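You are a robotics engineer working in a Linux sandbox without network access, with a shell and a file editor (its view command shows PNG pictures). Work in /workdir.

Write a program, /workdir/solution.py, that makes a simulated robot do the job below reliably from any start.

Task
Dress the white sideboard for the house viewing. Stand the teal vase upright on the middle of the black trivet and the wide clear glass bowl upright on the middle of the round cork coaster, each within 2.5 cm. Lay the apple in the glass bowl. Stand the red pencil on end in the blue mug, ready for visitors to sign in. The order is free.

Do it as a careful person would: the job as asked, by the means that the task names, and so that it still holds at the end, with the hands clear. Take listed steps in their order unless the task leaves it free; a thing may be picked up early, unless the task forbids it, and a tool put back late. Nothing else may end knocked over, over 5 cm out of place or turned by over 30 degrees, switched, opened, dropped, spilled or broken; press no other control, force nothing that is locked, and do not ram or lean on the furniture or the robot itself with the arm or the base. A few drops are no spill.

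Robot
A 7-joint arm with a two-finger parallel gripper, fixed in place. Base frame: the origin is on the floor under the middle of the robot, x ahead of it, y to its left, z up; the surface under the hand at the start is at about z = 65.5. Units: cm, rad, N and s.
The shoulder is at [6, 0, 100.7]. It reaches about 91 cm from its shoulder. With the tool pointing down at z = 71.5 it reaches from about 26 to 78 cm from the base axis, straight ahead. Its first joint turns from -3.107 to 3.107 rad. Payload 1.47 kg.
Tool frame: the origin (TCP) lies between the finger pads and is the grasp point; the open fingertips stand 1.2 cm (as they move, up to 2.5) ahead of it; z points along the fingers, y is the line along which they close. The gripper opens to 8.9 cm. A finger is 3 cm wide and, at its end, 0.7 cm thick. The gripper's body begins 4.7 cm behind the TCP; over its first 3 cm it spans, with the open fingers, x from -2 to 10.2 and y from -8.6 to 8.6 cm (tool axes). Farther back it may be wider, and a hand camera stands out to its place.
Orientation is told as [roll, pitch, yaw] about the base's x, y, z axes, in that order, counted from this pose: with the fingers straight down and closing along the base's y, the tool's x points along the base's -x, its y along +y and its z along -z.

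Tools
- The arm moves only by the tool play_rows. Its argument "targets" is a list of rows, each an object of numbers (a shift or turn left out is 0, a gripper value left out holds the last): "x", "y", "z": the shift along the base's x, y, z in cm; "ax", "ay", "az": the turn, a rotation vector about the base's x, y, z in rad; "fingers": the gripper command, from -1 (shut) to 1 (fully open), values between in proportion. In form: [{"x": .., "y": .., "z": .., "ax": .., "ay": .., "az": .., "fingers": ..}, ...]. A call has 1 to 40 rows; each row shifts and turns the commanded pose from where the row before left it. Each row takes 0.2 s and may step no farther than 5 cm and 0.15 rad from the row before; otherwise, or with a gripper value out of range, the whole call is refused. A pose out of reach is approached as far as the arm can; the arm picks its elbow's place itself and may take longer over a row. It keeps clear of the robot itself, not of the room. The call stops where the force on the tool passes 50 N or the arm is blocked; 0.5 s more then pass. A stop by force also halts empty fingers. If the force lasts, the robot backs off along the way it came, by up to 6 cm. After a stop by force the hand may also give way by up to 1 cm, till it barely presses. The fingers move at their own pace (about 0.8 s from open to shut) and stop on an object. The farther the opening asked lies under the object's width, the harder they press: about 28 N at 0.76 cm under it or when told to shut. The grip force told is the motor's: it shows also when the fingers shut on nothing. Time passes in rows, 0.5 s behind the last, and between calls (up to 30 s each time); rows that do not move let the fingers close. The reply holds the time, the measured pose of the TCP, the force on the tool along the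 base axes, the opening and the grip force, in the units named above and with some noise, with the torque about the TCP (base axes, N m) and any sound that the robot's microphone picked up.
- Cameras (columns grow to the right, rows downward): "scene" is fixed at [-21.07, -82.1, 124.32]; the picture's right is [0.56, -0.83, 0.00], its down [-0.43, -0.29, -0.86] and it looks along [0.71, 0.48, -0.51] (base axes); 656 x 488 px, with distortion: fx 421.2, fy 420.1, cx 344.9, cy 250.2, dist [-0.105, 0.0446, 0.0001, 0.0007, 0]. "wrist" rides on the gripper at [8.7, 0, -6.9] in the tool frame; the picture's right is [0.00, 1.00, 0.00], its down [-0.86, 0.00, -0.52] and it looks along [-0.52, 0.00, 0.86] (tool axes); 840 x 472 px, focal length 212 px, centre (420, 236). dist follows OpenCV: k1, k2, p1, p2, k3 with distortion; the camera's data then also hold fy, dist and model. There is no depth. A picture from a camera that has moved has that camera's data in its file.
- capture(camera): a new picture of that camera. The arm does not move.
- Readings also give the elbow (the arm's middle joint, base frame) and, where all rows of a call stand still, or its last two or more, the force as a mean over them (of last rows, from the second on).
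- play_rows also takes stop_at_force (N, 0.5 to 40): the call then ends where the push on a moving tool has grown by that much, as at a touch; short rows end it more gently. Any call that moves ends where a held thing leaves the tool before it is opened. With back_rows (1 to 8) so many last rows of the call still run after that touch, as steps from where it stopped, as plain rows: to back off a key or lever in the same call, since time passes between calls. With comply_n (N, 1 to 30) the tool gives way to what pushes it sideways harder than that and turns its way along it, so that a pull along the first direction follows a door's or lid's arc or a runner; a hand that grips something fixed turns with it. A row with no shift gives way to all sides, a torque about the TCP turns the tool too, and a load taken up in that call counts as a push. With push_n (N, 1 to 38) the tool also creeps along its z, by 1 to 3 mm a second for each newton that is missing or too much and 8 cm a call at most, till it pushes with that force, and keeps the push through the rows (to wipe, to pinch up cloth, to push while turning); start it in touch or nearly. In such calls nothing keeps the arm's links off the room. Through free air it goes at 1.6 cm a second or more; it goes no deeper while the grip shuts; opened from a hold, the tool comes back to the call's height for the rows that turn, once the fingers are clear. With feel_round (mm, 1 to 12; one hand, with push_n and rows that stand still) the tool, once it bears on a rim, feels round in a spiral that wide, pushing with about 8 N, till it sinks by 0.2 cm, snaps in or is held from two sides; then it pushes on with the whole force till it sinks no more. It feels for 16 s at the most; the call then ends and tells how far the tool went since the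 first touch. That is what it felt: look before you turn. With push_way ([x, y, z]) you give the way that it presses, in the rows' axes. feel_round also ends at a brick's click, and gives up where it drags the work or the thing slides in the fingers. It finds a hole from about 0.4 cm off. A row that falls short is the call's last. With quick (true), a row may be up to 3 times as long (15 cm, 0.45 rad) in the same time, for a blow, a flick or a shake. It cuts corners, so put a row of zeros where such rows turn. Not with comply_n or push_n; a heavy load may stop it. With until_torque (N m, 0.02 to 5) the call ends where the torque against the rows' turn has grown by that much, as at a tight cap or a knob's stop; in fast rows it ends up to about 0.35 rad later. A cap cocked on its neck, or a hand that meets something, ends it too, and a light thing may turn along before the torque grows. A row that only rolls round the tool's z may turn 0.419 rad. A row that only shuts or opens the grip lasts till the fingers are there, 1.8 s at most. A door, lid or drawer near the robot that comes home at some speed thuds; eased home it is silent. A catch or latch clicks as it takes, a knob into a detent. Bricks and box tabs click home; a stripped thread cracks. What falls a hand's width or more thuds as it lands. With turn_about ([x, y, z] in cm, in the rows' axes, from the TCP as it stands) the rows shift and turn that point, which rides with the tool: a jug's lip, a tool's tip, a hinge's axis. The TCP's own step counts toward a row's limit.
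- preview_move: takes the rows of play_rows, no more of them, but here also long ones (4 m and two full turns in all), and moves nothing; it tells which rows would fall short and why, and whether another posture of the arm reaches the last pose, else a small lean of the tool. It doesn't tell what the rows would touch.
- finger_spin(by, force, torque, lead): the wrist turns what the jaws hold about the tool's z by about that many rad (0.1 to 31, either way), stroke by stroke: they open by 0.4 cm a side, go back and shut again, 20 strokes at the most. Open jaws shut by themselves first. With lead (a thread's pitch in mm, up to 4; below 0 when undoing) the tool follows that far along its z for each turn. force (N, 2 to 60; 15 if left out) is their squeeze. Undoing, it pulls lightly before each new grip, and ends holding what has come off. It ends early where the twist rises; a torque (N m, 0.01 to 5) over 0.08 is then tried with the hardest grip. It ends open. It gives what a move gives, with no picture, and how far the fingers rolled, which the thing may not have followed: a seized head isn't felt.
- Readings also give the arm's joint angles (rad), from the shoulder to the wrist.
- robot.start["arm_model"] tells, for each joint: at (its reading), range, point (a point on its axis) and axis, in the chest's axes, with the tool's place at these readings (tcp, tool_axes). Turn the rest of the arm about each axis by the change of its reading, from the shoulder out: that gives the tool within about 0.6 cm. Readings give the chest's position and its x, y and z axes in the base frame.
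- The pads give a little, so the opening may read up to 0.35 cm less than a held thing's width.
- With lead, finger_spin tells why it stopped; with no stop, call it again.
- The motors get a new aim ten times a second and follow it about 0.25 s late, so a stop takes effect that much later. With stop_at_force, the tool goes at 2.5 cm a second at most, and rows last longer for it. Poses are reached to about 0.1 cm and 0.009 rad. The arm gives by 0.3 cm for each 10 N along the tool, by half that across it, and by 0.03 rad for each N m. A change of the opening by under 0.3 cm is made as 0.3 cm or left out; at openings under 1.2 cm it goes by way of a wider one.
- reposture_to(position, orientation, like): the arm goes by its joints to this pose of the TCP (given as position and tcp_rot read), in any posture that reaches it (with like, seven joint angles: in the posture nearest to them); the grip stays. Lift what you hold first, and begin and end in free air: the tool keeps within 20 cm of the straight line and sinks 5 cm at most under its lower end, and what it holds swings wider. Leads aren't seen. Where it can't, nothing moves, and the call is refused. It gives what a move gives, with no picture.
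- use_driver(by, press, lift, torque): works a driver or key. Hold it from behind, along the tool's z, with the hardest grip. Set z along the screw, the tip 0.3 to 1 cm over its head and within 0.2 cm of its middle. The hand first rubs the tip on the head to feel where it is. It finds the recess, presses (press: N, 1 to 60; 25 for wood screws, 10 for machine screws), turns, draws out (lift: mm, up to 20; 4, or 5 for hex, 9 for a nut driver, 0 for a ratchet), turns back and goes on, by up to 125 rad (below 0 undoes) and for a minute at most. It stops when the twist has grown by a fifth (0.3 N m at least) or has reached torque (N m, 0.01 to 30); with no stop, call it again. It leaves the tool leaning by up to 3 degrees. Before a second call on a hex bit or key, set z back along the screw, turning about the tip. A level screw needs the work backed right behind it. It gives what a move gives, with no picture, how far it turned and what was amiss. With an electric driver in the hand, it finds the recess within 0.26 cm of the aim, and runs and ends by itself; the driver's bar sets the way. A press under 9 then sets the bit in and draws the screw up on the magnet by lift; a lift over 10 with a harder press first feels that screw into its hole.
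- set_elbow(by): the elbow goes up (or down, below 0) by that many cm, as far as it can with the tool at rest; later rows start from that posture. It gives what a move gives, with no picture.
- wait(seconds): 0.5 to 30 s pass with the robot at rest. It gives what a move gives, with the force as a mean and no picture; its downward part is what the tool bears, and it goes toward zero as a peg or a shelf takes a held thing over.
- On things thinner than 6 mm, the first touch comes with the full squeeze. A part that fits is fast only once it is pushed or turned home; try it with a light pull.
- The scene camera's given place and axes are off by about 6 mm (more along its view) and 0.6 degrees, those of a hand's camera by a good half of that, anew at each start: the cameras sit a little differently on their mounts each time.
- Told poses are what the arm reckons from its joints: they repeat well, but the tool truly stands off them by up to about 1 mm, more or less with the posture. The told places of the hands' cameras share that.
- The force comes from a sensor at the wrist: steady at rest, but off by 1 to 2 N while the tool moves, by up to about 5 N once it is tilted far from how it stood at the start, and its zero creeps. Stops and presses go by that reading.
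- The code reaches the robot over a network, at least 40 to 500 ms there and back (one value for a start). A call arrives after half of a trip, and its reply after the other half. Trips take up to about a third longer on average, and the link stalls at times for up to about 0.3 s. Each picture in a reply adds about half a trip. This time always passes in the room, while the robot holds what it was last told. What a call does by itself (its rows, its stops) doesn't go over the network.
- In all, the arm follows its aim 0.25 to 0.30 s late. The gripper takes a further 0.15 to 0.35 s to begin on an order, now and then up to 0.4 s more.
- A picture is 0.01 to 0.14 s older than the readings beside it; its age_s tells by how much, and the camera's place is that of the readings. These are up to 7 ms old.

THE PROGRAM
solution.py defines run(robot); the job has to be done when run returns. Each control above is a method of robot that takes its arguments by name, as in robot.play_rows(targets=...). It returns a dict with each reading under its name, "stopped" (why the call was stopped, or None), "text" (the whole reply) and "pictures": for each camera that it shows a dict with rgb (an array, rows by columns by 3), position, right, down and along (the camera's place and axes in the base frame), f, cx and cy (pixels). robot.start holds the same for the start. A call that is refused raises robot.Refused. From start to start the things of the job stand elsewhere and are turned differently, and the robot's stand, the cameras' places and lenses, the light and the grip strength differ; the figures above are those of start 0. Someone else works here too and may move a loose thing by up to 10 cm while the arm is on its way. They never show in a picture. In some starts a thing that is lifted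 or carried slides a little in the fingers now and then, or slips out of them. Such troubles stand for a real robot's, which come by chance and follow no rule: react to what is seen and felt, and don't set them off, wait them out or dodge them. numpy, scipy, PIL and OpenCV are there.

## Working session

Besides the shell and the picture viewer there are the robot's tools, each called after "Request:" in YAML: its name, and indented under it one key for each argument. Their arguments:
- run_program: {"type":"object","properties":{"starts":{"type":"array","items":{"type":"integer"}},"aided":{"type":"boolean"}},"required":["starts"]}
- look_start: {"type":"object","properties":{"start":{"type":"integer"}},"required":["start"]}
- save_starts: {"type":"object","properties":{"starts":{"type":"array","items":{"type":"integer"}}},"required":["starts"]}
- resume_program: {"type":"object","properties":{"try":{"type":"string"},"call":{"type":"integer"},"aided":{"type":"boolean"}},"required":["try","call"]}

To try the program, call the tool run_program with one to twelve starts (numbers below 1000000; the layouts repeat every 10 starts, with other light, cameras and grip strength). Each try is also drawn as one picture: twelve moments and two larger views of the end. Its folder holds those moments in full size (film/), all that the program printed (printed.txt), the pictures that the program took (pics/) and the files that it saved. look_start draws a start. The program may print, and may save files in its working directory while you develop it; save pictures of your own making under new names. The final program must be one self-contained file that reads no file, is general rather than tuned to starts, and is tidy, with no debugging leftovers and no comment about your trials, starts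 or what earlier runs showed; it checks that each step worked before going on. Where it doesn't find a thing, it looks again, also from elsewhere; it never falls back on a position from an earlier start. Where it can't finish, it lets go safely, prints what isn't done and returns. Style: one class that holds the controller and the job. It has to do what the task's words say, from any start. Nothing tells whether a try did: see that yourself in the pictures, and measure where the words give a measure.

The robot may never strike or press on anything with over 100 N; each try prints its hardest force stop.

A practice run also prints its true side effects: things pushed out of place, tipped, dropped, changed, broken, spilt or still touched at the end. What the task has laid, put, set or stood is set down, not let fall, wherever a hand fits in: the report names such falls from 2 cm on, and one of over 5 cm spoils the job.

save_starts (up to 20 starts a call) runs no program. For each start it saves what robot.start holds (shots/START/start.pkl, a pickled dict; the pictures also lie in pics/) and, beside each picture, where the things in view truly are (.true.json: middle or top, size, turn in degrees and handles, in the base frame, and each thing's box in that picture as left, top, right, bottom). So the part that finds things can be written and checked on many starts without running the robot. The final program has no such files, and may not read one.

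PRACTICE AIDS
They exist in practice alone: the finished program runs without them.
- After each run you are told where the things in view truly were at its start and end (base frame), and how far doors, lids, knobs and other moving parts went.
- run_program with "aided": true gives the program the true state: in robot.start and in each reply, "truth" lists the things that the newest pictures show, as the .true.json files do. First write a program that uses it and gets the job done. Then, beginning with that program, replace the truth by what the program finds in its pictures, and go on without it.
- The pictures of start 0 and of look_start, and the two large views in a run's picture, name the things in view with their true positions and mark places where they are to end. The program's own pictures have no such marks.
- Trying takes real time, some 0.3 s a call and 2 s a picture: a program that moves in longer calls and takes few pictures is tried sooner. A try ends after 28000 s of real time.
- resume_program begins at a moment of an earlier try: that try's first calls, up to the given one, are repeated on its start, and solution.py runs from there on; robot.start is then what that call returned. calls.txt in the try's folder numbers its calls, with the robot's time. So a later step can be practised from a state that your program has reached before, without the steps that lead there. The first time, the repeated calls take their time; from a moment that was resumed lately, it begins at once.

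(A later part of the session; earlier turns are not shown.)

```bash
cd /workdir && cat src/50_plan.py src/60_job.py
```

```text
    # ---- Choosing poses

    def headings(self, point):
        """The headings that the last joint allows over a point."""
        return self.bearing(point) + np.radians(np.arange(-165, 166, 15))

    def viewpoint(self, spot, height):
        """A pose from which the camera looks down at a spot from this height over the top."""
        facing = np.arctan2(self.top.axes[0, 1], self.top.axes[0, 0])
        poses = np.array([(0, 0, 0, facing + turn, 0, pitch) for turn, pitch in
                          product((-0.9, -0.45, 0, 0.45, 0.9), np.arange(0.1, 1.3, 0.15))])
        tools = tool_axes(poses)
        sight = tools @ CAMERA_SIGHT
        poses[:, :3] = np.r_[spot[:2], TOP_Z] + sight * height / sight[:, 2:] - tools @ CAMERA_PLACE
        cost = self.effort(poses, FULL_OPENING, backs=(0.0,))
        return poses[np.argmin(cost + np.abs(poses[:, 5] - 0.6) + 0.3 * np.abs(poses[:, 3] - facing))]

    def grasps(self, name):
        """Ways to take a thing: the poses, what they cost in security, and the load that each gives."""
        thing, poses, costs, loads = self.things[name], [], [], []

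        def add(angles, point, in_tool, cost, foot=thing.foot, axis=thing.axis):
            pose = np.r_[0, 0, 0, angles]
            tool = tool_axes(pose)
            pose[:3] = point - tool @ in_tool
            poses.append(pose)
            costs.append(cost)
            loads.append(SimpleNamespace(name=name, foot=(foot - pose[:3]) @ tool, axis=axis @ tool))

        def along(direction):
            """The heading along a direction, as the last joint has it."""
            return self.bearing(thing.foot) + wrap(np.arctan2(direction[1], direction[0]) - self.bearing(thing.foot))

        upright = list(product(self.headings(thing.foot), np.arange(-0.6, 0.91, 0.15)))
        if name == "pencil":
            for end, side, lean, length in product((0, 1), (-1, 1), np.arange(0, 0.61, 0.12), PENCIL_BITES):
                foot, axis = thing.foot + end * HEIGHT[name] * thing.axis, thing.axis * (1 - 2 * end)
                point = foot + length * axis - 0.3 * UP
                if (length - PAINT[-1, 1]) * lean < 0.2:
                    add((along(-side * axis), 0, side * lean), point, (-1.55 * side, 0, tip_reach(0.8)),
                        2 * lean ** 2 + (side < 0) * (0.3 + 3 * lean ** 2) + max(0, length - 14.4)
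                        + max(0, 3 - self.inset(point)), foot, axis)
        elif name == "vase" and thing.axis[2] < 0.7:
            # A vase that lies is lifted by its neck and swings down between the pads till it hangs upright.
            neck = thing.foot + VASE_NECK * thing.axis - 0.7 * UP
            for side, pitch in product((-1, 1), np.arange(-0.45, 0.5, 0.15)):
                add((along(side * thing.axis), 0, pitch), neck, (0, 0, tip_reach(4.0) - 2.0), pitch ** 2,
                    neck - VASE_NECK * UP, UP)
        elif name == "vase":
            for heading, pitch in upright:
                add((heading, 0, pitch), thing.foot + VASE_NECK * UP, (0, 0, tip_reach(4.0) - 1.5), pitch ** 2)
        elif name == "apple":
            for heading, pitch in upright:
                add((heading, 0, pitch), thing.foot + 3.6 * UP, (0, 0, tip_reach(7.3) - APPLE_BITE), 3 * pitch ** 2)
        else:
            for (heading, pitch), side in product(upright, (-1, 1)):
                rim = thing.foot + HEIGHT[name] * UP + side * (4.95 - 0.2 * abs(pitch)) * level(heading + np.pi / 2)
                bite, edge = min(BOWL_BITE, 4.7 * np.cos(pitch) - 1.1), -np.copysign(1.55, pitch)
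                corner = Rotation.from_euler("ZX", (heading, side * BOWL_SLOPE)).apply(
                    [bite * np.tan(pitch) / 2 + edge * np.cos(pitch), 0, -bite])
                add((heading, side * BOWL_SLOPE, pitch), rim + corner, (edge, 0, tip_reach(0.6)), 3 * pitch ** 2)
        return np.array(poses), np.array(costs), loads

    def drawn_out(self, pose, load):
        """The pose to which the pencil is drawn along its length to get it from under the trivet."""
        pencil, lengths = in_room(pose, load), np.arange(0.5, HEIGHT["pencil"], 0.5)
        if "trivet" not in self.things:
            return pose
        offsets = pencil.foot + lengths[:, None] * pencil.axis - self.things["trivet"].foot
        under = np.linalg.norm(offsets, axis=1) < OUTLINE["trivet"][0, 0] + 1.0
        return pose + np.r_[np.max((lengths + 1.5) * under) * pencil.axis[:2], 0, 0, 0, 0]

    def placings(self, load):
        """Ways to stand the load on its goal: the poses over it, the poses down on it, and their costs."""
        name, job = load.name, JOB[load.name]
        spot = self.things[job.goal].foot + job.rest * UP
        x, y, z = load.axis * [1, -1, -1]
        roll, pitch = np.arctan2(y, np.hypot(x, z)), np.arctan2(x, z)
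        anchor, pitches, extra = load.foot, np.array([pitch]), np.zeros(1)
        if name == "apple":
            roll, anchor, spot = 0.0, load.foot + 3.4 * load.axis, spot + 5.4 * UP
            pitches = np.arange(-0.6, 0.91, 0.1)
            extra = 6 * pitches ** 2
        elif name == "pencil":
            pitches = pitch - np.sign(pitch) * PENCIL_LEANS
            extra = pitches ** 2 + 2 * PENCIL_LEANS ** 2
        headings = self.headings(spot)
        downs = np.array([(0, 0, 0, heading, roll, pitch) for heading, pitch in product(headings, pitches)])
        downs[:, :3] = spot - tool_axes(downs) @ anchor
        overs = moved(downs, up=HEIGHT[job.goal] - job.rest + 2.0)
        if name == "pencil":
            downs[:, :2] -= 4.2 * in_room(downs, load).axis[:, :2]
        touching = (name,) if name == "pencil" else (name, job.goal)
        return overs, downs, np.tile(extra, len(headings)) + self.effort(downs, job.release, touching)

    def best_grasp(self, name):
        """The pose that makes it easiest both to take a thing and to put it down, or None.  New ones go first."""
        poses, costs, loads = self.grasps(name)
        effort = self.effort(poses, JOB[name].opening, (name,))
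        if name == "pencil":
            ends = np.array([self.drawn_out(pose, load) for pose, load in zip(poses, loads)])
            effort = np.max([self.effort(way, 0.8, (name,), (0.0,)) for way in (ends, (ends + poses) / 2)] + [effort], 0)
        costs = costs + effort + 0.1 * np.abs(poses[:, 3] - self.pose[3])
        costs += 0.7 * sum(apart(poses, pose) < 2.5 for pose in self.tried)
        # A hold on the pencil that is no good for the mug still serves to lay it down where there is more room.
        detour = 20.0 if name == "pencil" else np.inf
        best, best_cost, known = None, np.inf, {}
        thing = self.things.pop(name)
        for index in np.argsort(costs):
            if costs[index] >= best_cost - 0.4:
                break
            key = () if name == "apple" else tuple(np.r_[loads[index].foot, loads[index].axis].round(1))
            if key not in known:
                known[key] = self.placings(loads[index])
            _, ends, end_costs = known[key]
            cost = costs[index] + np.min(end_costs + 0.2 * np.abs(ends[:, 3] - poses[index, 3]), initial=detour)
            if cost < best_cost:
                best, best_cost = poses[index], cost
        self.things[name] = thing
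        return best


    def free_spot(self):
        """A pose near where the pencil was taken at which it rests on the top with room round it."""
        shifts = np.array([(x, y, 0, 0, 0, 0) for x, y in product(range(-30, 31, 3), repeat=2)])
        poses = self.load.origin + shifts
        points = from_tool(poses, rings("pencil", self.load)[:, 0])
        cramped = np.clip(7 - self.gaps(points).min(axis=1), 0, 7) + 5 * np.clip(3 - self.inset(points).min(axis=1), 0, 9)
        effort = self.effort(poses, JOB["pencil"].release).clip(None, 50)
        return poses[np.argmin(effort + cramped + 0.1 * np.linalg.norm(shifts, axis=1))]
    # ---- The job

    def look_down(self, spot):
        """A view from above a spot, or from where the hand is if it can't get there."""
        if self.travel(self.viewpoint(spot, 42.0)):
            self.straighten_elbow()
        return self.look()

    def sweep(self, places):
        """Views from above some places on the top, beginning at the nearer end."""
        spots = self.top.middle + np.array(places) @ self.top.axes
        first, last = np.linalg.norm(spots[[0, -1]] - self.pose[:2], axis=1)
        return [self.look_down(spot) for spot in (spots if first < last else spots[::-1])]

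    def survey(self, views=None):
        """Finds every thing afresh, looking from other places for those that it misses."""
        self.grip(FULL_OPENING)
        missing, needed = list(PROOF), set(JOB) | {job.goal for job in JOB.values()}
        for places in SWEEPS:
            views = views or self.sweep(places)
            for name in list(missing):
                state = self.find(name, views, anywhere=name in JOB or name not in self.things)
                if state == "seen":
                    missing.remove(name)
                elif state == "gone" or name in JOB:
                    self.things.pop(name, None)
            if needed <= set(self.things):
                break
            views = None

    def holding(self):
        """Whether the opening fits the load."""
        low, high = JOB[self.load.name].held
        return low < self.opening < high

    def bearing_load(self):
        """Whether the load is in the hand and, where the wrist can tell, hangs free."""
        return self.holding() and self.load.tare - self.force[2] > WEIGHT.get(self.load.name, -np.inf) / 2

    def close_in(self, name, pose):
        """From over a thing, feels the way to a grasp, looking at each stage.  Gives the load to be, or None."""
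        for back in (4.5, 0.7 if name == "pencil" else 0.0, None):
            if self.watch(name) == "gone":
                return None
            poses, _, loads = self.grasps(name)
            nearest = np.argmin(apart(poses, pose))
            if apart(poses[nearest], pose) > 1.8:
                return None
            if back is None:
                return load
            pose, load = poses[nearest], loads[nearest]
            if self.feel(moved(pose, back), 0.45, 5):
                return None

    def pick(self, name):
        """Takes a thing and lifts it a little; tells whether it hangs well in the hand."""
        if name == "bowl" and self.done("apple"):
            del self.things["apple"]
        self.grip(JOB[name].opening)
        for _ in range(2):
            pose = self.best_grasp(name)
            if pose is None:
                return False
            self.tried.append(pose)
            if not self.travel(moved(pose, HOVER)):
                return False
            self.straighten_elbow()
            if taken := self.close_in(name, pose):
                break
            self.glide(moved(pose, HOVER))
        else:
            return False
        if name == "pencil" and self.feel(moved(self.pose, -1.1), 0.08, 3):
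            self.glide(moved(self.pose, up=0.15))
        tare, origin, thing = self.force[2], self.pose.copy(), self.things[name]
        if name == "vase" and thing.axis[2] < 0.7:
            origin[:3] += np.r_[middle_of(name, thing)[:2], TOP_Z] - in_room(origin, taken).foot
        self.grip(0.0)
        self.load = SimpleNamespace(**vars(taken), taken=taken, origin=origin, tare=tare, slide=0.0)
        if name == "pencil" and self.holding():
            origin[:] = self.drawn_out(origin, taken)
            self.glide(origin, stop_at_force=5)
        if not (self.holding() and self.glide(moved(origin, up=CARRY)) and self.bearing_load()):
            return False
        self.find_load(self.look())
        return self.load.axis @ taken.axis > np.cos(0.3) if name == "pencil" else self.load.slide < 1.7

    def aim(self, near=None):
        """The best poses over and on the load's goal, or else those that lie near a given pose on it; or None."""
        overs, downs, costs = self.placings(self.load)
        if near is None:
            costs += 0.2 * np.abs(overs - self.pose)[:, 3:].sum(axis=1)
        else:
            costs = np.where(np.isfinite(costs) & (apart(downs, near) < 2.0), apart(downs, near), np.inf)
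        return (overs[np.argmin(costs)], downs[np.argmin(costs)]) if np.isfinite(costs.min()) else None

    def lower(self, down):
        """From over the goal, feels the way down with the load, looking at each stage; tells whether it rests."""
        job = JOB[self.load.name]
        if self.watch(job.goal) == "gone" or not (poses := self.aim(down)):
            return False
        over, down = poses
        self.glide(over)
        touched = self.feel(down + (over - down) * job.slack / (over - down)[2], 0.4, 4)
        if self.holding() and not (touched and job.goal in HOLLOW) and self.watch(job.goal) != "gone":
            if self.aim(down) and (touched or self.feel(moved(down, up=-2.0), 0.12, 3)):
                return self.holding()
        self.glide(over)
        return False

    def put(self, name):
        """Carries the load to its goal and sets it down there; tells whether it did."""
        goal = JOB[name].goal
        for _ in range(4):
            poses = self.aim()
            if not poses or not self.bearing_load() or (goal in JOB and not self.done(goal)):
                return False
            if not self.travel(poses[0]):
                if self.bearing_load():
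                    self.watch(goal)
            elif self.lower(poses[1]):
                self.let_go()
                return True
            elif goal in HOLLOW:
                break
        return False

    def put_back(self):
        """Frees the hand: what still hangs in it goes back where it was, or else straight down till it rests."""
        if self.bearing_load():
            self.travel(moved(self.free_spot() if self.load.name == "pencil" else self.load.origin, up=CARRY))
        if self.holding():
            self.feel(moved(self.pose, up=self.load.origin[2] - 2.0 - self.pose[2]), 0.15, 3)
        self.let_go()

    def let_go(self):
        """Opens the hand and draws it back."""
        name, self.load = self.load.name, None
        if name == "apple" and self.done("apple"):
            self.leave_bowl()
        else:
            self.grip(JOB[name].release)
        self.glide(moved(self.pose, HOVER))

    def leave_bowl(self):
        """Lets the apple go and draws the fingertips out from under the bowl's rim without lifting the bowl."""
        for more in (0.6, 1.1, 1.8):
            self.grip(self.opening + more)
            self.grip(6.2)
            if self.opening < 6.5:
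                break
        low = self.pose
        if self.feel(moved(low, up=2.5), 0.3, 3):
            self.glide(low)
            self.grip(5.4)
            self.glide(moved(low, up=2.5))

    def done(self, name):
        """Whether a thing was last seen as the job wants it."""
        thing, goal = self.things.get(name), self.things.get(JOB[name].goal)
        if not thing or not goal:
            return False
        limit = 3.5 if JOB[name].goal in HOLLOW else 1.8
        return thing.axis[2] > 0.7 and np.linalg.norm((thing.foot - goal.foot)[:2]) < limit

    def check(self, name):
        """Looks whether a thing stands as it should, from above if the hand's own view doesn't tell."""
        seen = self.watch(name) == "seen" or self.find(name, [self.look_down(self.things[name].foot)]) == "seen"
        return seen and self.done(name)

    def next_thing(self, tries):
        """The thing to move next, or None.  Each has three tries in its turn, and the apple waits for the bowl."""
        names = [name for name, job in JOB.items()
                 if name in self.things and job.goal in self.things and tries[name] < TRIES and not self.done(name)]
        names = [name for name in names if name != "apple" or self.done("bowl")]
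        return min(names, key=lambda name: tries[name] // 3, default=None)

    def work(self):
        """Moves the things one by one, till a last survey shows nothing more that can be done."""
        first = self.view_of(self.robot.start["pictures"]["wrist"])
        self.find_top([first])
        self.grip(FULL_OPENING)
        views = self.sweep(SWEEPS[0])
        self.find_camera(views)
        self.find_top([first] + views)
        self.find_white(views)
        self.survey(views)
        tries = dict.fromkeys(JOB, 0)
        while name := self.next_thing(tries):
            tries[name] += 1
            worked = self.pick(name) and self.put(name) and self.check(name)
            if self.load:
                self.put_back()
            if not worked or not self.next_thing(tries):
                self.survey()

    def run(self):
        try:
            self.work()
        except self.robot.Refused as refusal:
            print("The robot refused a move:", refusal)
            if self.load:
                self.put_back()
        for name, job in JOB.items():
            if not self.done(name):
                print(f"Not done: the {name} isn't where it belongs, at the {job.goal}.")


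def run(robot):
    SideboardDresser(robot).run()
```

```bash
cd /workdir && cat src/20_vision.py src/40_see.py
```

```text
def project(view, points):
    """Pixel places of points in a view; far outside it for those behind the camera."""
    local = (points - view.position) @ view.axes.T
    depth = local[..., 2:]
    return np.where(depth > 0.5, view.centre + view.focal * local[..., :2] / np.maximum(depth, 0.5), -1e4)


def sample(image, pixels):
    """The image's values at a two-dimensional array of pixel places; zero outside."""
    return cv2.remap(image, pixels.astype(np.float32), None, cv2.INTER_LINEAR)


def uncovered(view, solids, margin):
    """A mask of the pixels that stay clear of some convex solids, each given by its points."""
    covered = np.zeros(view.tone.shape[:2], np.uint8)
    for solid in solids:
        pixels = project(view, solid.reshape(-1, 3))
        pixels = pixels[pixels[:, 0] > -1e4].astype(np.int32)
        if len(pixels):
            cv2.fillConvexPoly(covered, cv2.convexHull(pixels), 1)
    return 1.0 - cv2.dilate(covered, np.ones((2 * margin + 1,) * 2, np.uint8)).astype(np.float32)


def ramp(values, zero, one):
    return np.clip((values - zero) / (one - zero), 0, 1)


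def likeness(name, tone):
    """How much each pixel has a thing's colour, from its log colour against white; None if it has none."""
    warm, cool = tone[..., 0] - tone[..., 1], tone[..., 2] - tone[..., 1]
    if name == "vase":
        return ramp(warm, -0.12, -0.28) * ramp(cool, 0.25, 0.12)
    if name == "mug":
        return ramp(cool, 0.15, 0.35)
    if name == "trivet":
        return ramp(tone[..., 1], -0.3, -0.7) * ramp(np.hypot(warm, cool), 0.22, 0.12)
    if name == "coaster":
        return ramp(warm, 0.08, 0.18) * ramp(cool, -0.15, -0.3) * ramp(warm - cool, 0.92, 0.78)
    if name == "apple":
        return ramp(warm - cool, 0.55, 0.8)
    if name == "dish":
        return ramp(warm - cool, 0.03, 0.1) * ramp(warm - cool, 0.45, 0.3) * ramp(tone[..., 1], -0.9, -0.6)
    if name == "pencil":
        return ramp(warm + cool, 0.08, 0.3)
    return None


def edge_field(tone):
    """At each pixel the doubled angle of the edge's normal, as a vector that nears 1 on any clear edge."""
    down, right = np.gradient(cv2.GaussianBlur(tone, (0, 0), 0.6), axis=(0, 1))
    power = (right ** 2 + down ** 2).sum(axis=2)
    doubled = np.dstack([(right ** 2 - down ** 2).sum(axis=2), (2 * right * down).sum(axis=2)])
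    return doubled / (power + 8 * np.median(power) + 2e-4)[..., None]


def edge_support(view, edges, points, tangents):
    """How clearly the picture has an edge at each point, running along its tangent."""
    pixels = project(view, points)
    x, y = np.moveaxis(unit(project(view, points + 0.05 * tangents) - pixels), -1, 0)
    field = sample(edges, pixels)
    return field[..., 0] * (y * y - x * x) - field[..., 1] * 2 * x * y


def line_evidence(sight, feet, axes):
    """How well the pencil's paint shows as a thin red line at each place."""
    view, along = sight.view, np.arange(-0.75, HEIGHT["pencil"] + 1, 0.5)
    painted = ((along > PAINT[:, :1]) & (along < PAINT[:, 1:])).any(axis=0)
    points = feet[:, None] + along[:, None] * axes[:, None]
    aside = unit(np.cross(points - view.position, axes[:, None]))
    beside = np.maximum(*(sample(sight.colour, project(view, points + side * aside)) for side in (-1.1, 1.1)))
    pixels = project(view, points)
    red = sample(sight.colour, pixels)
    votes = np.where(painted, red - 0.35, -0.5 * red) * (1 - beside) * sample(sight.clear, pixels)
    return votes.sum(axis=1) / painted.sum()


def held_paint_evidence(view, red, ways, pinch):
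    """How well each way for the pencil to sit in the fingers explains where its paint begins and ends."""
    (column, first), (_, last) = project(view, from_tool(view.pose, pinch + [(1.2, 0, 0), (-1.6, 0, 0)])).astype(int)
    red = cv2.blur(red, (5, 1))
    beside = red[:, [column - 28, column + 28]].max(axis=1)
    votes = (red[:, column - 5:column + 6].max(axis=1) - 0.4) * (1 - beside) / 50
    votes[first:last] = np.maximum(votes[first:last], 0)
    near_side = ways.foot + 0.4 * unit(np.cross(np.cross(ways.axis, CAMERA_PLACE - pinch), ways.axis))
    scores = []
    for paint in (PAINT, HEIGHT["pencil"] - PAINT):
        ends = near_side[:, None, None] + paint[..., None] * ways.axis[:, None, None]
        rows = np.sort(project(view, from_tool(view.pose, ends))[..., 1], axis=2)
        scores.append(np.diff(np.interp(rows, np.arange(len(votes)), np.cumsum(votes)), axis=2).sum(axis=(1, 2)))
    return np.max(scores, axis=0)


def solid_evidence(name, sight, feet, axes):
    """How well a thing's colour, rim and, in a fine search, silhouette show at each place."""
    view, frames, total = sight.view, frame_about(axes), np.zeros(len(feet))

    def edge_votes(points, tangents):
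        points = feet[:, None] + points @ frames
        votes = edge_support(view, sight.edges, points, tangents @ frames) - 0.15
        return np.sum(votes * sample(sight.clear, project(view, points)), axis=1) / max(len(tangents), 24)

    if sight.colour is not None:
        points, normals = surface(name, 1.0 if sight.fine else 3.0)
        points = feet[:, None] + points @ frames
        facing = ramp(np.sum(unit(view.position - points) * (normals @ frames), axis=-1), 0, 0.2)
        pixels = project(view, points)
        votes = (sample(sight.colour, pixels) - 0.45) * sample(sight.clear, pixels) * facing
        total += votes.sum(axis=1) / np.maximum(facing.sum(axis=1), len(normals) / 4)
    if name in RIMS:
        around = circle(72 if sight.fine else 24)
        total += edge_votes(np.vstack([radius * around + HEIGHT[name] * UP for radius in RIMS[name]]),
                            np.tile(np.cross(UP, around), (len(RIMS[name]), 1)))
    if sight.fine and HEIGHT[name] > 2:
        points, normals = surface(name, 0.6)
        rays = unit(frames[len(feet) // 2] @ (view.position - feet[len(feet) // 2]) - points)
        grazed = np.abs(np.sum(rays * normals, axis=1)) < 0.1
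        if grazed.any():
            total += edge_votes(points[grazed], np.cross(rays, normals)[grazed])
    return total


def handle_of(mug, sights):
    """The level direction in which the mug's handle stands out."""
    directions, votes = circle(48), 0
    for sight in sights:
        pixels = project(sight.view, mug.foot + HANDLE[:, :1, None] * directions + HANDLE[:, 1:, None] * UP)
        clear = sight.clear * uncovered(sight.view, [rings("mug", mug)], 2)
        votes += np.sum((sample(sight.colour, pixels) - 0.45) * sample(clear, pixels), axis=0)
    return directions[np.argmax(votes)]


def weigh(name, sights, feet, axes, step):
    """The sights' mean evidence for a thing at places this far apart: under 0 against, near 0 if it is hidden."""
    total = np.zeros(len(feet))
    for sight in sights:
        distance = np.linalg.norm(feet + HEIGHT[name] * axes - sight.view.position, axis=1).min()
        blur = max(0.35 * step * sight.view.focal / max(distance, 8), 0.5)
        sight.edges, sight.fine = cv2.GaussianBlur(sight.view.edges, (0, 0), blur), step < 0.4
        for part in np.array_split(np.arange(len(feet)), len(feet) // 2000 + 1):
            total[part] += (line_evidence(sight, feet[part], axes[part]) if name == "pencil"
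                            else solid_evidence(name, sight, feet[part], axes[part]))
    return total / len(sights)

    # ---- Seeing

    def view_of(self, picture):
        """A picture with its camera and the part of it that the hand leaves open."""
        tone = np.log(picture["rgb"].astype(np.float32) + 8)
        view = SimpleNamespace(
            position=picture["position"] + tool_axes(self.pose) @ self.camera_shift, focal=picture["f"],
            axes=np.array([picture["right"], picture["down"], picture["along"]]), pose=self.pose,
            centre=np.array([picture["cx"], picture["cy"]]) - 0.5, tone=tone, edges=edge_field(tone))
        fingers, body = hand_boxes(self.opening)
        solids = [from_tool(self.pose, np.array(list(product(*box)))) for box in fingers + body[:3]]
        view.open = uncovered(view, solids, 7)
        return view

    def look(self):
        return self.view_of(self.robot.capture(camera="wrist")["pictures"]["wrist"])

    def find_camera(self, views):
        """Finds how far the camera sits off its told place, by the outline of the open fingertips."""
        edges = edge_field(np.max([view.tone for view in views], axis=0))
        lines = np.vstack([FINGER_LINES, FINGER_LINES * [1, -1, 1]])
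        points = np.linspace(lines[:, 0], lines[:, 1], 6).reshape(-1, 3)
        tangents = np.tile(unit(lines[:, 1] - lines[:, 0]), (6, 1)) @ tool_axes(views[0].pose).T
        shift, steps = np.zeros(3), np.array(list(product(range(-9, 10), repeat=3)))
        for step, blur in ((0.14, 1.5), (0.02, 0.8)):
            shifts = shift + step * steps
            support = edge_support(views[0], cv2.GaussianBlur(edges, (0, 0), blur),
                                   from_tool(views[0].pose, points - shifts[:, None]), tangents).mean(axis=1)
            shift = shifts[np.argmax(support)]
        if support.max() > 0.6:
            self.camera_shift = self.camera_shift + shift
            for view in views:
                view.position = view.position + tool_axes(view.pose) @ shift

    def find_top(self, views):
        """Fits the sideboard's top: a rectangle that is paler than what lies round it."""
        across = np.arange(-130.0, 131.0)
        grid = np.stack(np.meshgrid(across, across, [TOP_Z], indexing="ij"), axis=-1)[:, :, 0]
        maps = []
        for view in views:
            pixels = project(view, grid)
            pale = sample(cv2.GaussianBlur(view.tone[..., 2], (0, 0), 1.2), pixels)
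            seen = cv2.erode(sample(view.open, pixels), np.ones((3, 3))) > 0.99
            maps.append(np.dstack([pale, seen]).astype(np.float32))
        depth, length = TOP_HALF.astype(int)
        best = -np.inf
        for bearing in np.radians(np.arange(-90, 90.1, 1.0)):
            axes = level(bearing + np.array([0, np.pi / 2]))[:, :2]
            places = (grid[130:, :, :2] @ axes + 130)[..., ::-1]
            rises = np.zeros((2,) + places.shape[:2], np.float32)
            for turned in (sample(both, places) for both in maps):
                rises += np.tanh(np.array(np.gradient(turned[..., 0])) / 0.06) * (turned[..., 1] > 0.99)
            long_side = cv2.boxFilter(rises[0], -1, (2 * length + 1, 1), normalize=False)
            short_side = cv2.boxFilter(rises[1], -1, (1, 2 * depth + 1), normalize=False)
            score = (np.roll(long_side, depth, 0) - np.roll(long_side, -depth, 0)
                     + np.roll(short_side, length, 1) - np.roll(short_side, -length, 1))[35:90, 70:190]
            if score.max() > best:
                best, middle = score.max(), np.add(np.unravel_index(score.argmax(), score.shape), (35, -60))
                self.top = SimpleNamespace(middle=middle @ axes, axes=axes)

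    def top_grid(self, step, margin=0.0):
        """Points spread over the sideboard's top and a margin round it."""
        places = np.array(list(product(*(np.arange(-half, half + 0.01, step) for half in TOP_HALF + margin))))
        return np.c_[self.top.middle + places @ self.top.axes, np.full(len(places), TOP_Z)]

    def find_white(self, views):
        """Takes the colour of the top as the white that other colours are told against."""
        tones = []
        for view in views:
            pixels = project(view, self.top_grid(2.0, -2.0)[None])
            tones.append(sample(view.tone, pixels)[sample(view.open, pixels) > 0.99])
        self.white = np.median(np.vstack(tones), axis=0)

    def sight_of(self, name, view):
        """What a view holds for finding a thing: its colour, the edges, and where nothing else hides it."""
        others = [rings(other, thing) for other, thing in self.things.items() if other != name and other in OPAQUE]
        colour = likeness(name, cv2.GaussianBlur(view.tone, (0, 0), 0.7) - self.white)
        clear = view.open * uncovered(view, others, 3)
        if name == "pencil" and "trivet" in self.things:
            # The pencil fits under the trivet, where it shows only between the bars.
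            clear *= np.maximum(uncovered(view, [rings("trivet", self.things["trivet"])], 2), colour > 0.35)
        return SimpleNamespace(view=view, colour=colour, clear=clear)

    def standing(self, name, spots):
        """Feet and axes of a thing that stands at these spots, on the top or on what lies there."""
        feet = np.c_[spots[:, :2], np.full(len(spots), TOP_Z)]
        for support, (radius, rise) in SUPPORTS.items():
            if name in JOB and name not in (support, "pencil") and support in self.things:
                below = self.things[support].foot
                feet[np.linalg.norm((feet - below)[:, :2], axis=1) < radius, 2] = below[2] + rise
        return feet, np.tile(UP, (len(feet), 1))

    def lying(self, name, spots):
        """Feet and axes of a thing that lies with its middle at these spots, each with its bearing."""
        axes = level(spots[:, 2])
        middles = self.standing(name, spots)[0] + OUTLINE[name][:, 0].max() * UP
        return middles - HEIGHT[name] / 2 * axes, axes

    def refine(self, name, sights, posed, spot):
        """The best place for a thing close to a spot (x, y, bearing), and the evidence for it."""
        turns = np.arange(-2, 3) * 0.12 if posed == self.lying else [0]
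        steps = np.array(list(product(range(-3, 4), range(-3, 4), turns)))
        for step in (0.3, 0.08):
            spots = spot + step * steps
            if name == "pencil":
                spots = np.vstack([spots, spots + (0, 0, np.pi)])
            feet, axes = posed(name, spots)
            scores = weigh(name, sights, feet, axes, step)
            best = np.argmax(scores)
            spot = spots[best]
        return SimpleNamespace(foot=feet[best], axis=axes[best]), scores[best]

    def fit(self, name, sights, posed, spots, step):
        """The best place for a thing among spots this far apart, and the evidence for it."""
        if not len(spots):
            return None, 0.0
        scores, found = weigh(name, sights, *posed(name, spots), step), []
        for _ in range(3):
            spot = spots[np.argmax(scores)]
            scores[np.linalg.norm((spots - spot)[:, :2], axis=1) < 2] = -np.inf
            found.append(self.refine(name, sights, posed, spot))
        return max(found, key=itemgetter(1))

    def fit_lying(self, name, sights, spots, step):
        """The best way for a thing to lie at those of the spots that have its colour."""
        middles = spots[None] + OUTLINE[name][:, 0].max() * UP
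        colour = np.max([sample(sight.colour * sight.clear, project(sight.view, middles))[0] for sight in sights], 0)
        spots = [(x, y, bearing) for x, y, _ in spots[colour > 0.3] for bearing in np.arange(0, 2 * np.pi, step / 6)]
        return self.fit(name, sights, self.lying, np.array(spots), step)

    def fit_in_mug(self, sights):
        """The best way for the pencil to lean in the mug."""
        mug = self.things["mug"].foot
        mouth = mug + HEIGHT["mug"] * UP + 3.25 * circle(64)
        for sight in sights:
            sight.clear = np.maximum(sight.clear, sight.view.open * (1 - uncovered(sight.view, [mouth], 3)))
        floor = mug + JOB["pencil"].rest * UP + np.vstack([radius * circle(16) for radius in (0.8, 2.0, 3.1)])
        feet, axes = np.repeat(floor, len(mouth), axis=0), unit(mouth - floor[:, None]).reshape(-1, 3)
        scores = np.maximum(weigh("pencil", sights, feet, axes, 0.5),
                            weigh("pencil", sights, feet + HEIGHT["pencil"] * axes, -axes, 0.5))
        return SimpleNamespace(foot=feet[np.argmax(scores)], axis=axes[np.argmax(scores)]), scores.max()

    def seek(self, name, sights, near=None):
        """A thing's likeliest place, anywhere on the top or near a point, and the evidence for it."""
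        step = 0.5 if name in ("bowl", "tin", "pencil") else 1.0
        spots = self.top_grid(step)
        if near is not None:
            spots = spots[np.linalg.norm((spots - near)[:, :2], axis=1) < 13]
        if name == "dish":
            spots = spots[self.gaps(spots + 1.5 * UP, (name,)) > 3]
        found = [] if name == "pencil" else [self.fit(name, sights, self.standing, spots, step)]
        if name == "pencil" or (name == "vase" and near is None and found[0][1] < 0.7):
            found.append(self.fit_lying(name, sights, spots, step))
        if name == "pencil" and "mug" in self.things:
            found.append(self.fit_in_mug(sights))
        return max(found, key=itemgetter(1))

    def recall(self, name, sights):
        """The best place for a thing close to where it was last known to be, and the evidence for it."""
        known = self.things[name]
        spot = np.r_[middle_of(name, known)[:2], np.arctan2(known.axis[1], known.axis[0])]
        lies = name == "pencil" or (name == "vase" and known.axis[2] < 0.7)
        return self.refine(name, sights, self.lying if lies else self.standing, spot)

    def find(self, name, views, anywhere=False):
        """Enters a thing where the views show it.  Gives "seen", "hidden" or "gone"."""
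        sights, known = [self.sight_of(name, view) for view in views], self.things.get(name)
        thing, score = self.recall(name, sights) if known else (None, -np.inf)
        if score < max(2 * PROOF[name], 0.5):
            rival, proof = self.seek(name, sights, None if anywhere else middle_of(name, known))
            if proof > max(PROOF[name], score + 0.05):
                thing, score = rival, proof
        if score < 0.7 * PROOF[name]:
            return "gone" if score < -0.1 else "hidden"
        if name == "mug":
            stayed = known and np.linalg.norm(thing.foot - known.foot) < 1.5
            thing.handle = known.handle if stayed else handle_of(thing, sights)
        self.things[name] = thing
        return "seen"

    def missed(self, name, view):
        """Whether a view speaks against a thing's being where it was last seen."""
        thing = self.things[name]
        return weigh(name, [self.sight_of(name, view)], thing.foot[None], thing.axis[None], 0.3)[0] < -0.1

    def watch(self, name):
        """Looks for a thing, and follows the load and what has been moved.  With the load inside its goal, the
        view is too close for either."""
        view = self.look()
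        inside = self.load and self.gaps(self.things[self.load.name].foot) <= 0
        if self.load and not inside:
            self.find_load(view)
        for other in OPAQUE:
            if other in self.things and other not in (name, self.load and self.load.name) and self.missed(other, view):
                self.find(other, [view])
        return "hidden" if inside and not self.missed(name, view) else self.find(name, [view])

    def find_load(self, view):
        """Finds how the load has swung and slid between the pads since it was taken."""
        load, pinch = self.load, np.array([0.0, 0.0, tip_reach(self.opening) - 0.7])
        pencil = load.name == "pencil"
        swings, slides = np.array(list(product(np.arange(-60, 61) * 0.02 if pencil else np.arange(-10, 11) * 0.04,
                                               np.arange(-20, 21) * 0.2))).T
        turns = Rotation.from_euler("y", swings[:, None])
        axes = turns.apply(load.taken.axis)
        ways = SimpleNamespace(foot=pinch + turns.apply(load.taken.foot - pinch) - slides[:, None] * axes, axis=axes)
        if pencil:
            scores = held_paint_evidence(view, likeness("pencil", view.tone - self.white), ways, pinch)
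        else:
            places = in_room(view.pose, ways)
            scores = weigh(load.name, [self.sight_of(load.name, view)], places.foot, places.axis, 0.3)
        best = np.argmax(scores - (0.25 if pencil else 0.8) * np.abs(swings) - 0.05 * np.abs(slides))
        load.foot, load.axis, load.slide = ways.foot[best], ways.axis[best], slides[best]
        self.things[load.name] = in_room(self.pose, load)
```

```bash
cd /workdir && cat dev.py; cat sm.sh rl.sh; ./sm.sh '020_*'
```

```text
# ======== development wrapper ========
import pickle, time
np.set_printoptions(precision=2, suppress=True, linewidth=200)
TRUE = {"teal vase": "vase", "trivet": "trivet", "glass candle bowl": "bowl", "coaster": "coaster", "apple": "apple",
        "pencil": "pencil", "mug": "mug", "candle tin": "tin", "small dish": "dish"}

def true_things(truth):
    out = {}
    for t in truth or []:
        n = TRUE.get(t["name"])
        if not n or (n in out and "top" in t): continue
        axis = UP.copy()
        if "top" in t:
            foot = np.array(t["top"]) - HEIGHT[n] * UP
        else:
            foot = np.r_[t["centre"][:2], t["foot_top_z"][0]]
            if n == "mug":
                d = np.array(t["handles"][0]) - t["centre"]; d[2] = 0
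                foot -= 1.9 * unit(d)
            if n == "pencil":
                dz = max(t["foot_top_z"][1] - t["foot_top_z"][0] - 0.8, 0) / 17.2
                axis = level(np.radians(float(t["yaw"])))
                if dz > 0.1: axis = axis * np.sqrt(max(1 - dz * dz, 0)) + dz * UP
                foot = np.array(t["centre"]) - 8.6 * axis
        out[n] = SimpleNamespace(foot=foot, axis=axis, raw=t)
    return out

class Spy:
    def __init__(s, robot):
        s.r, s.start, s.Refused, s.n, s.truth, s.last = robot, robot.start, robot.Refused, 0, robot.start.get("truth"), robot.start
    def __getattr__(s, k):
        def f(**a):
            s.n += 1
            r = getattr(s.r, k)(**a)
            if k == "capture": s.truth = r.get("truth")
            elif k != "preview_move":
                s.last = r
                snd = [l for l in r["text"].split("\n") if not l.startswith(("time_s", "position", "tcp_rot", "ft_force", "mean force", "wrist_torque", "gripper_width", "grasp_force", "joint", "elbow", "chest"))]
                snd = [l for l in snd if l != r["stopped"]]
                if r["stopped"] or snd: print("   !", s.n, k, r["time_s"], (r["stopped"] or "").replace("the force on the tool changed by as much as was asked", "touch").split(";")[0], snd, r["position"], r["ft_force"], r["gripper_width"])
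            return r
        return f

class Dev(SideboardDresser):
    def __init__(s, robot):
        s.log = []; s.seen = {}
        super().__init__(Spy(robot))
    def view_of(s, picture):
        v = super().view_of(picture)
        v.truth = true_things(s.robot.truth)
        s.log.append(dict(picture={k: x for k, x in picture.items() if k != "rgb"}, rgb=cv2.imencode(".png", picture["rgb"])[1], pose=s.pose.copy(), opening=s.opening, truth=s.robot.truth,
                          load=s.load and SimpleNamespace(**vars(s.load)), top=s.top, call=s.robot.n, things=dict(s.things)))
        for n, t in v.truth.items():
            if n in s.seen and np.linalg.norm(t.foot - s.seen[n].foot) > 0.25 and not (s.load and s.load.name == n):
                extra = ""
                if s.load and s.load.name == n:
                    extra = "in hand centre %s expected %s" % ((np.array(t.raw["centre"]) - s.pose[:3]) @ tool_axes(s.pose), s.load.foot + s.load.axis * HEIGHT[n] / 2)
                print("   * pic", len(s.log) - 1, "call", s.robot.n, n, t.raw.get("centre", t.raw.get("top")), "tilt", t.raw.get("tilt"), "z", t.raw.get("foot_top_z"), extra)
            s.seen[n] = t
        return v
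    def find(s, name, views, anywhere=False):
        s.score = []
        r = super().find(name, views, anywhere)
        t = next((v.truth[name] for v in views if name in v.truth), None)
        e = np.linalg.norm((middle_of(name, t) - middle_of(name, s.things[name]))[:2]) if t and r == "seen" else 0
        if r != "seen" or e > 0.8 or not anywhere: print("    find", name, "pic", len(s.log) - 1, r, "score", np.round(s.score, 2), "err %.1f" % e, middle_of(name, s.things[name]) if r == "seen" else "")
        return r
    def seek(s, *a):
        r = super().seek(*a); s.score.append(r[1]); return r
    def recall(s, *a):
        r = super().recall(*a); s.score.append(r[1]); return r
    def find_load(s, view):
        super().find_load(view); l = s.load
        sw = np.arcsin(np.cross(l.taken.axis, l.axis)[1])
        t = view.truth.get(l.name); e = np.linalg.norm(middle_of(l.name, s.things[l.name]) - t.raw["centre"]) if t else 0
        print("    load", l.name, "pic", len(s.log) - 1, "swing %.2f slide %.1f err %.1f" % (sw, l.slide, e), "tilt", t and t.raw.get("tilt"))

def traced(name):
    f = getattr(Dev, name)
    def g(s, *a, **k):
        t = time.time(); r = f(s, *a, **k)
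        show = lambda x: x if isinstance(x, (str, float, int, np.ndarray, bool, np.bool_, type(None))) else x.pose if hasattr(x, "pose") else x.foot if hasattr(x, "foot") else type(x).__name__
        if name == "glide" and r: return r
        if name == "route" and r is not None: print("  route", r[:-1, :3].round(0).tolist(), r[-1], "%.1fs" % (time.time() - t)); return r
        print("  " * (name not in ("pick", "put", "survey", "check", "put_back")) + name, *[show(x) for x in a], "->", show(r), "| call", s.robot.n, *(("at", s.pose, "w", s.opening, "F", s.force, "q", s.joints) if name in ("pick", "put", "feel", "glide") else ("w", s.opening) if name == "grip" else ()))
        return r
    setattr(Dev, name, g)
for _n in TRACE: traced(_n)

def run(robot):
    d = Dev(robot)
    try: d.run()
    finally:
        for e in d.log:
            for k in ("load", "top"): e[k] = e[k] and vars(e[k])
            if e["load"]: e["load"]["taken"] = vars(e["load"]["taken"])
            e["things"] = {n: vars(t) for n, t in e["things"].items()}
        print("." * 2500)
        pickle.dump(d.log, open("log.pkl", "wb"))
#!/bin/bash
for r in "$@"; do for d in runs/$r; do echo -n "$(basename $d): "; ./rl.sh $(basename $d) | grep -E '^(pick|put|check|survey|Not)' | sed -E 's/ \| call ([0-9]+).*/@\1/; s/ -> True/+/; s/ -> False/-/; s/ -> None//' | tr '\n' ' '; echo; done; done
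#!/bin/bash
# usage: rl.sh run [grep-from] [lines]
grep -vE '^\.\.\.|route|grip ' runs/$1/printed.txt | sed -E 's/ q \[.*//; s/ +/ /g; s/play_rows //; s/in hand centre/ih/; s/expected/exp/' | cut -c1-150
020_start42: survey list@13 pick pencil+@26 put pencil+@37 check pencil+@38 pick bowl+@50 put bowl+@59 check bowl+@60 pick apple+@72 put apple+@84 check apple+@85 pick vase-@88 survey@101 pick vase+@114 put vase+@124 check vase+@125 survey@137 
020_start45: survey list@12 pick pencil+@27 put pencil-@27 put_back@32 survey@45 pick pencil+@59 put pencil+@70 check pencil+@71 pick bowl+@84 put bowl+@93 check bowl+@94 pick apple+@106 put apple+@119 check apple+@120 pick vase+@131 put vase+@141 check vase+@142 survey@154 
020_start46: survey list@15 pick pencil+@29 put pencil+@40 check pencil+@41 pick bowl-@43 survey@68 pick bowl+@79 put bowl+@88 check bowl+@89 pick apple+@100 put apple+@113 check apple+@114 pick vase+@127 put vase+@137 check vase+@138 survey@151 
020_start48: survey list@13 pick pencil+@27 put pencil-@27 put_back@33 survey@46 pick pencil+@60 put pencil-@71 put_back@77 survey@89 pick pencil+@104 put pencil+@114 check pencil+@115 pick bowl+@125 put bowl+@134 check bowl+@135 pick apple+@146 put apple+@159 check apple+@160 pick vase+@171 put vase+@181 check vase+@182 survey@194 
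```

```bash
cd /workdir && grep -vE '^\.\.\.' runs/020_start42/printed.txt | sed -E 's/ +/ /g' | cut -c1-260 | grep -n -B8 -A22 'pick vase -> False' | head -60; echo ------; grep -vE '^\.\.\.' runs/020_start46/printed.txt | sed -E 's/ +/ /g' | cut -c1-260 | grep -n -B8 -A36 'pick bowl -> False' | head -70
```

```text
81- * pic 24 call 85 apple [62.1, 35.5, 69.8] tilt 0 z [66.5, 73.1] 
82- find apple pic 24 seen score [1.08] err 0.1 [61.99 35.53 69.83]
83-check apple -> True | call 85
84- grip 8.0 -> None | call 86 w 7.97
85- best_grasp vase -> [ 66.65 -30.45 85.46 0.85 0. 0.45] | call 86
86- route [[62.0, 36.0, 89.0], [54.0, 18.0, 90.0], [63.0, -34.0, 95.0]] [ 63.49 -34.04 95.36 0.85 0. 0.45] 1.1s
87- ! 88 play_rows 221.7 ['out of reach, approached as far as the arm can: row 17 (row 17: joint 1 at its end (1 is at the shoulder); short by 0.3 cm and 0.0 rad)'] [62.92, -30.59, 95.1] [-0.5, -0.7, -0.3] 7.97
88- glide [ 63.49 -34.04 95.36 0.85 0. 0.45] -> False | call 88 at [ 62.92 -30.59 95.1 0.84 -0. 0.43] w 7.97 F [-0.5 -0.7 -0.3] q [-3.06 -1.12 1.65 1.26 1.51 1.81 -1.95]
89:pick vase -> False | call 88 at [ 62.92 -30.59 95.1 0.84 -0. 0.43] w 7.97 F [-0.5 -0.7 -0.3] q [-3.06 -1.12 1.65 1.26 1.51 1.81 -1.95]
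90- grip 8.9 -> None | call 89 w 8.9
91- route [[63.0, -31.0, 95.0], [45.0, -39.0, 97.0]] [ 45.04 -39. 97.07 0. 0. 0.55] 0.1s
92- route [[45.0, -39.0, 97.0], [50.0, -3.0, 98.0]] [49.87 -3. 97.76 0. 0. 0.4 ] 0.1s
93- route [[50.0, -3.0, 98.0], [45.0, 33.0, 97.0]] [45.04 33. 97.07 0. 0. 0.55] 0.0s
94- find tin pic 27 seen score [0.85] err 0.1 [49.08 -4.58 72.05]
95- find mug pic 27 seen score [1.37] err 0.1 [ 63.14 -10.38 70.25]
96- find trivet pic 27 seen score [0.86] err 0.2 [ 46.92 -28.3 66.4 ]
97- find coaster pic 27 seen score [0.3 0.3] err 0.6 [61.76 35.06 65.8 ]
98- find dish pic 27 seen score [0.54 0.54] err 0.3 [ 37.78 -53.14 66.95]
99-survey -> None | call 101
100- grip 8.0 -> None | call 102 w 7.97
101- best_grasp vase -> [ 66.88 -30.22 85.54 -2.55 0. -0.15] | call 102
102- route [[45.0, 33.0, 97.0], [66.0, -31.0, 96.0]] [ 65.51 -31.13 96.42 -2.55 0. -0.15] 0.0s
103- find vase pic 28 seen score [1.47] err 0.4 [ 67.14 -30.66 76. ]
104- feel [ 66.46 -31.11 89.99 -2.56 0. -0.15] 0.45 5 -> False | call 108 at [ 66.46 -31.01 89.98 -2.56 0. -0.15] w 7.97 F [-0.1 -0.2 -0.5] q [-0.54 0.75 0.03 1.18 0.12 1.14 2. ]
105- find vase pic 29 seen score [1.45] err 0.4 [ 67.14 -30.66 76. ]
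106- feel [ 67.02 -30.74 85.54 -2.56 0. -0.15] 0.45 5 -> False | call 110 at [ 67. -30.72 85.53 -2.56 0. -0.15] w 7.97 F [ 0. -0.3 -0.3] q [-0.52 0.81 0.02 1.21 0.13 1.06 2. ]
107- find apple pic 30 hidden score [0.14 0.08] err 0.0 
108- find vase pic 30 seen score [1.54] err 0.4 [ 67.14 -30.58 76. ]
109- grip 0.0 -> None | call 112 w 4.32
110- load vase pic 31 swing 0.00 slide 0.0 err 0.2 tilt 1
111-pick vase -> True | call 114 at [ 67. -30.77 88.72 -2.56 0. -0.15] w 4.32 F [-0.1 -0.2 -4.8] q [-0.52 0.77 0.02 1.17 0.13 1.13 2.01]
------
30- * pic 10 call 41 pencil [67.1, 2.5, 73.2] tilt 54 z [66.1, 80.4] 
31- find pencil pic 10 seen score [0. 0.34] err 0.3 [66.94 2.72 73.27]
32-check pencil -> True | call 41
33- grip 3.6 -> None | call 42 w 3.6
34- best_grasp bowl -> [51.59 59.34 73.28 -1.39 0.28 -0.15] | call 42
35- route [[65.0, -5.0, 87.0], [49.0, 57.0, 84.0]] [48.93 57.18 83.73 -1.39 0.28 -0.15] 0.1s
36- ! 43 play_rows 111.9 ['out of reach, approached as far as the arm can: row 20 (row 20: joint 1 at its end (1 is at the shoulder); short by 2.0 cm and 0.035 rad)'] [50.66, 50.67, 84.0] [-0.6, -0.2, -0.6] 3.6
37- glide [48.93 57.18 83.73 -1.39 0.28 -0.15] -> False | call 43 at [50.66 50.67 84. -1.44 0.25 -0.25] w 3.6 F [-0.6 -0.2 -0.6] q [ 3.06 -1.43 -1.59 1.58 -1.62 1.25 2.94]
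38:pick bowl -> False | call 43 at [50.66 50.67 84. -1.44 0.25 -0.25] w 3.6 F [-0.6 -0.2 -0.6] q [ 3.06 -1.43 -1.59 1.58 -1.62 1.25 2.94]
39- grip 8.9 -> None | call 44 w 8.88
40- route [[51.0, 51.0, 84.0], [50.0, 58.0, 97.0]] [50.04 58. 97.07 0. 0. 0.55] 0.1s
41- ! 45 play_rows 115.7 ['out of reach, approached as far as the arm can: row 5 (row 5: joint 1 at its end (1 is at the shoulder); short by 0.4 cm and 0.035 rad)'] [50.86, 50.44, 84.24] [-0.3, -0.1, -0.4] 8.88
42- glide [50.04 58. 97.07 0. 0. 0.55] -> False | call 45 at [50.86 50.44 84.24 -1.43 0.25 -0.24] w 8.88 F [-0.3 -0.1 -0.4] q [ 3.06 -1.42 -1.59 1.58 -1.61 1.25 2.92]
43- route [[51.0, 50.0, 84.0], [50.0, 22.0, 97.0]] [50.04 22. 97.07 0. 0. 0.55] 0.1s
44- route [[50.0, 22.0, 97.0], [50.0, -14.0, 97.0]] [ 50.04 -14. 97.07 0. 0. 0.55] 0.1s
45- find tin pic 13 seen score [0.51 0.5 ] err 0.3 [60.86 16.16 72.05]
46- find mug pic 13 seen score [0.98] err 0.3 [66.92 0.62 70.25]
47- find trivet pic 13 seen score [0.87] err 0.3 [ 48.54 -16.16 66.4 ]
48- find coaster pic 13 seen score [0.77] err 0.3 [54.3 35.56 65.8 ]
49- find dish pic 13 seen score [0.56 0.56] err 0.2 [ 49.3 -32.6 66.95]
50- find pencil pic 13 hidden score [-0.01 0.11] err 0.0 
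51- route [[50.0, -14.0, 97.0], [38.0, -26.0, 97.0]] [ 38.04 -26. 97.07 0. 0. 0.55] 0.0s
52- route [[38.0, -26.0, 97.0], [40.0, 9.0, 97.0]] [39.54 9.1 97.07 -0.9 0. 0.55] 0.0s
53- route [[40.0, 9.0, 97.0], [38.0, 38.0, 97.0]] [38.04 38. 97.07 0. 0. 0.55] 0.0s
54- route [[38.0, 38.0, 97.0], [38.0, 68.0, 97.0]] [38.43 68.28 97.07 0.45 0. 0.55] 0.0s
55-survey -> None | call 68
56- grip 3.6 -> None | call 69 w 3.65
57- best_grasp bowl -> [44.27 63.25 73.28 0.44 0.28 0.15] | call 69
58- route [[38.0, 68.0, 97.0], [44.0, 60.0, 84.0]] [44.07 59.83 83.73 0.44 0.28 0.15] 0.0s
59- find bowl pic 18 seen score [1.04] err 0.3 [46.76 58.7 69.42]
60- feel [44.42 61.7 77.55 0.44 0.28 0.15] 0.45 5 -> False | call 73 at [44.37 61.65 77.57 0.44 0.28 0.15] w 3.65 F [-0.2 -0.1 0.1] q [0.86 0.94 0.17 1.29 0.05 0.64 0.49]
61- find bowl pic 19 seen score [1.04] err 0.3 [46.76 58.7 69.42]
62- feel [44.5 63.1 73.28 0.44 0.28 0.15] 0.45 5 -> False | call 75 at [44.5 63.05 73.37 0.44 0.28 0.15] w 3.65 F [-0.3 0. -0.2] q [0.89 1.08 0.16 1.17 0.04 0.64 0.49]
63- find bowl pic 20 seen score [0.78] err 0.2 [46.38 58.4 69.42]
64- grip 0.0 -> None | call 77 w 0.72
65- load bowl pic 21 swing 0.00 slide 0.0 err 0.1 tilt 0
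66-pick bowl -> True | call 79 at [44.55 63.13 76.73 0.44 0.28 0.15] w 0.72 F [-0.1 -0.1 -2.9] q [0.89 1.02 0.16 1.18 0.04 0.69 0.5 ]
67- route [[45.0, 63.0, 77.0], [52.0, 40.0, 76.0]] [52.35 40.1 75.88 0.37 0.28 0.15] 0.1s
68- load bowl pic 22 swing 0.00 slide 0.0 err 0.1 tilt 1
69- find coaster pic 22 seen score [0.64] err 0.2 [54.14 35.56 65.8 ]
70- feel [52.18 40.1 74.88 0.37 0.28 0.15] 0.4 4 -> False | call 84 at [52.21 40.14 74.88 0.38 0.28 0.15] w 0.72 F [ 0. 0.1 -2.7] q [0.43 0.69 0.27 1.86 0.16 0.4 0.12]
71- load bowl pic 23 swing 0.00 slide 0.0 err 0.1 tilt 0
72- find coaster pic 23 seen score [0.65] err 0.2 [54.14 35.56 65.8 ]
73- ! 86 play_rows 207.6 stopped in row 12: touch [] [52.21, 40.13, 73.86] [-0.1, -0.3, -1.7] 0.72
74- feel [52.18 40.1 71.88 0.37 0.28 0.15] 0.12 3 -> True | call 86 at [52.21 40.13 73.86 0.38 0.28 0.15] w 0.72 F [-0.1 -0.3 -1.7] q [0.43 0.71 0.27 1.85 0.16 0.39 0.12]
```

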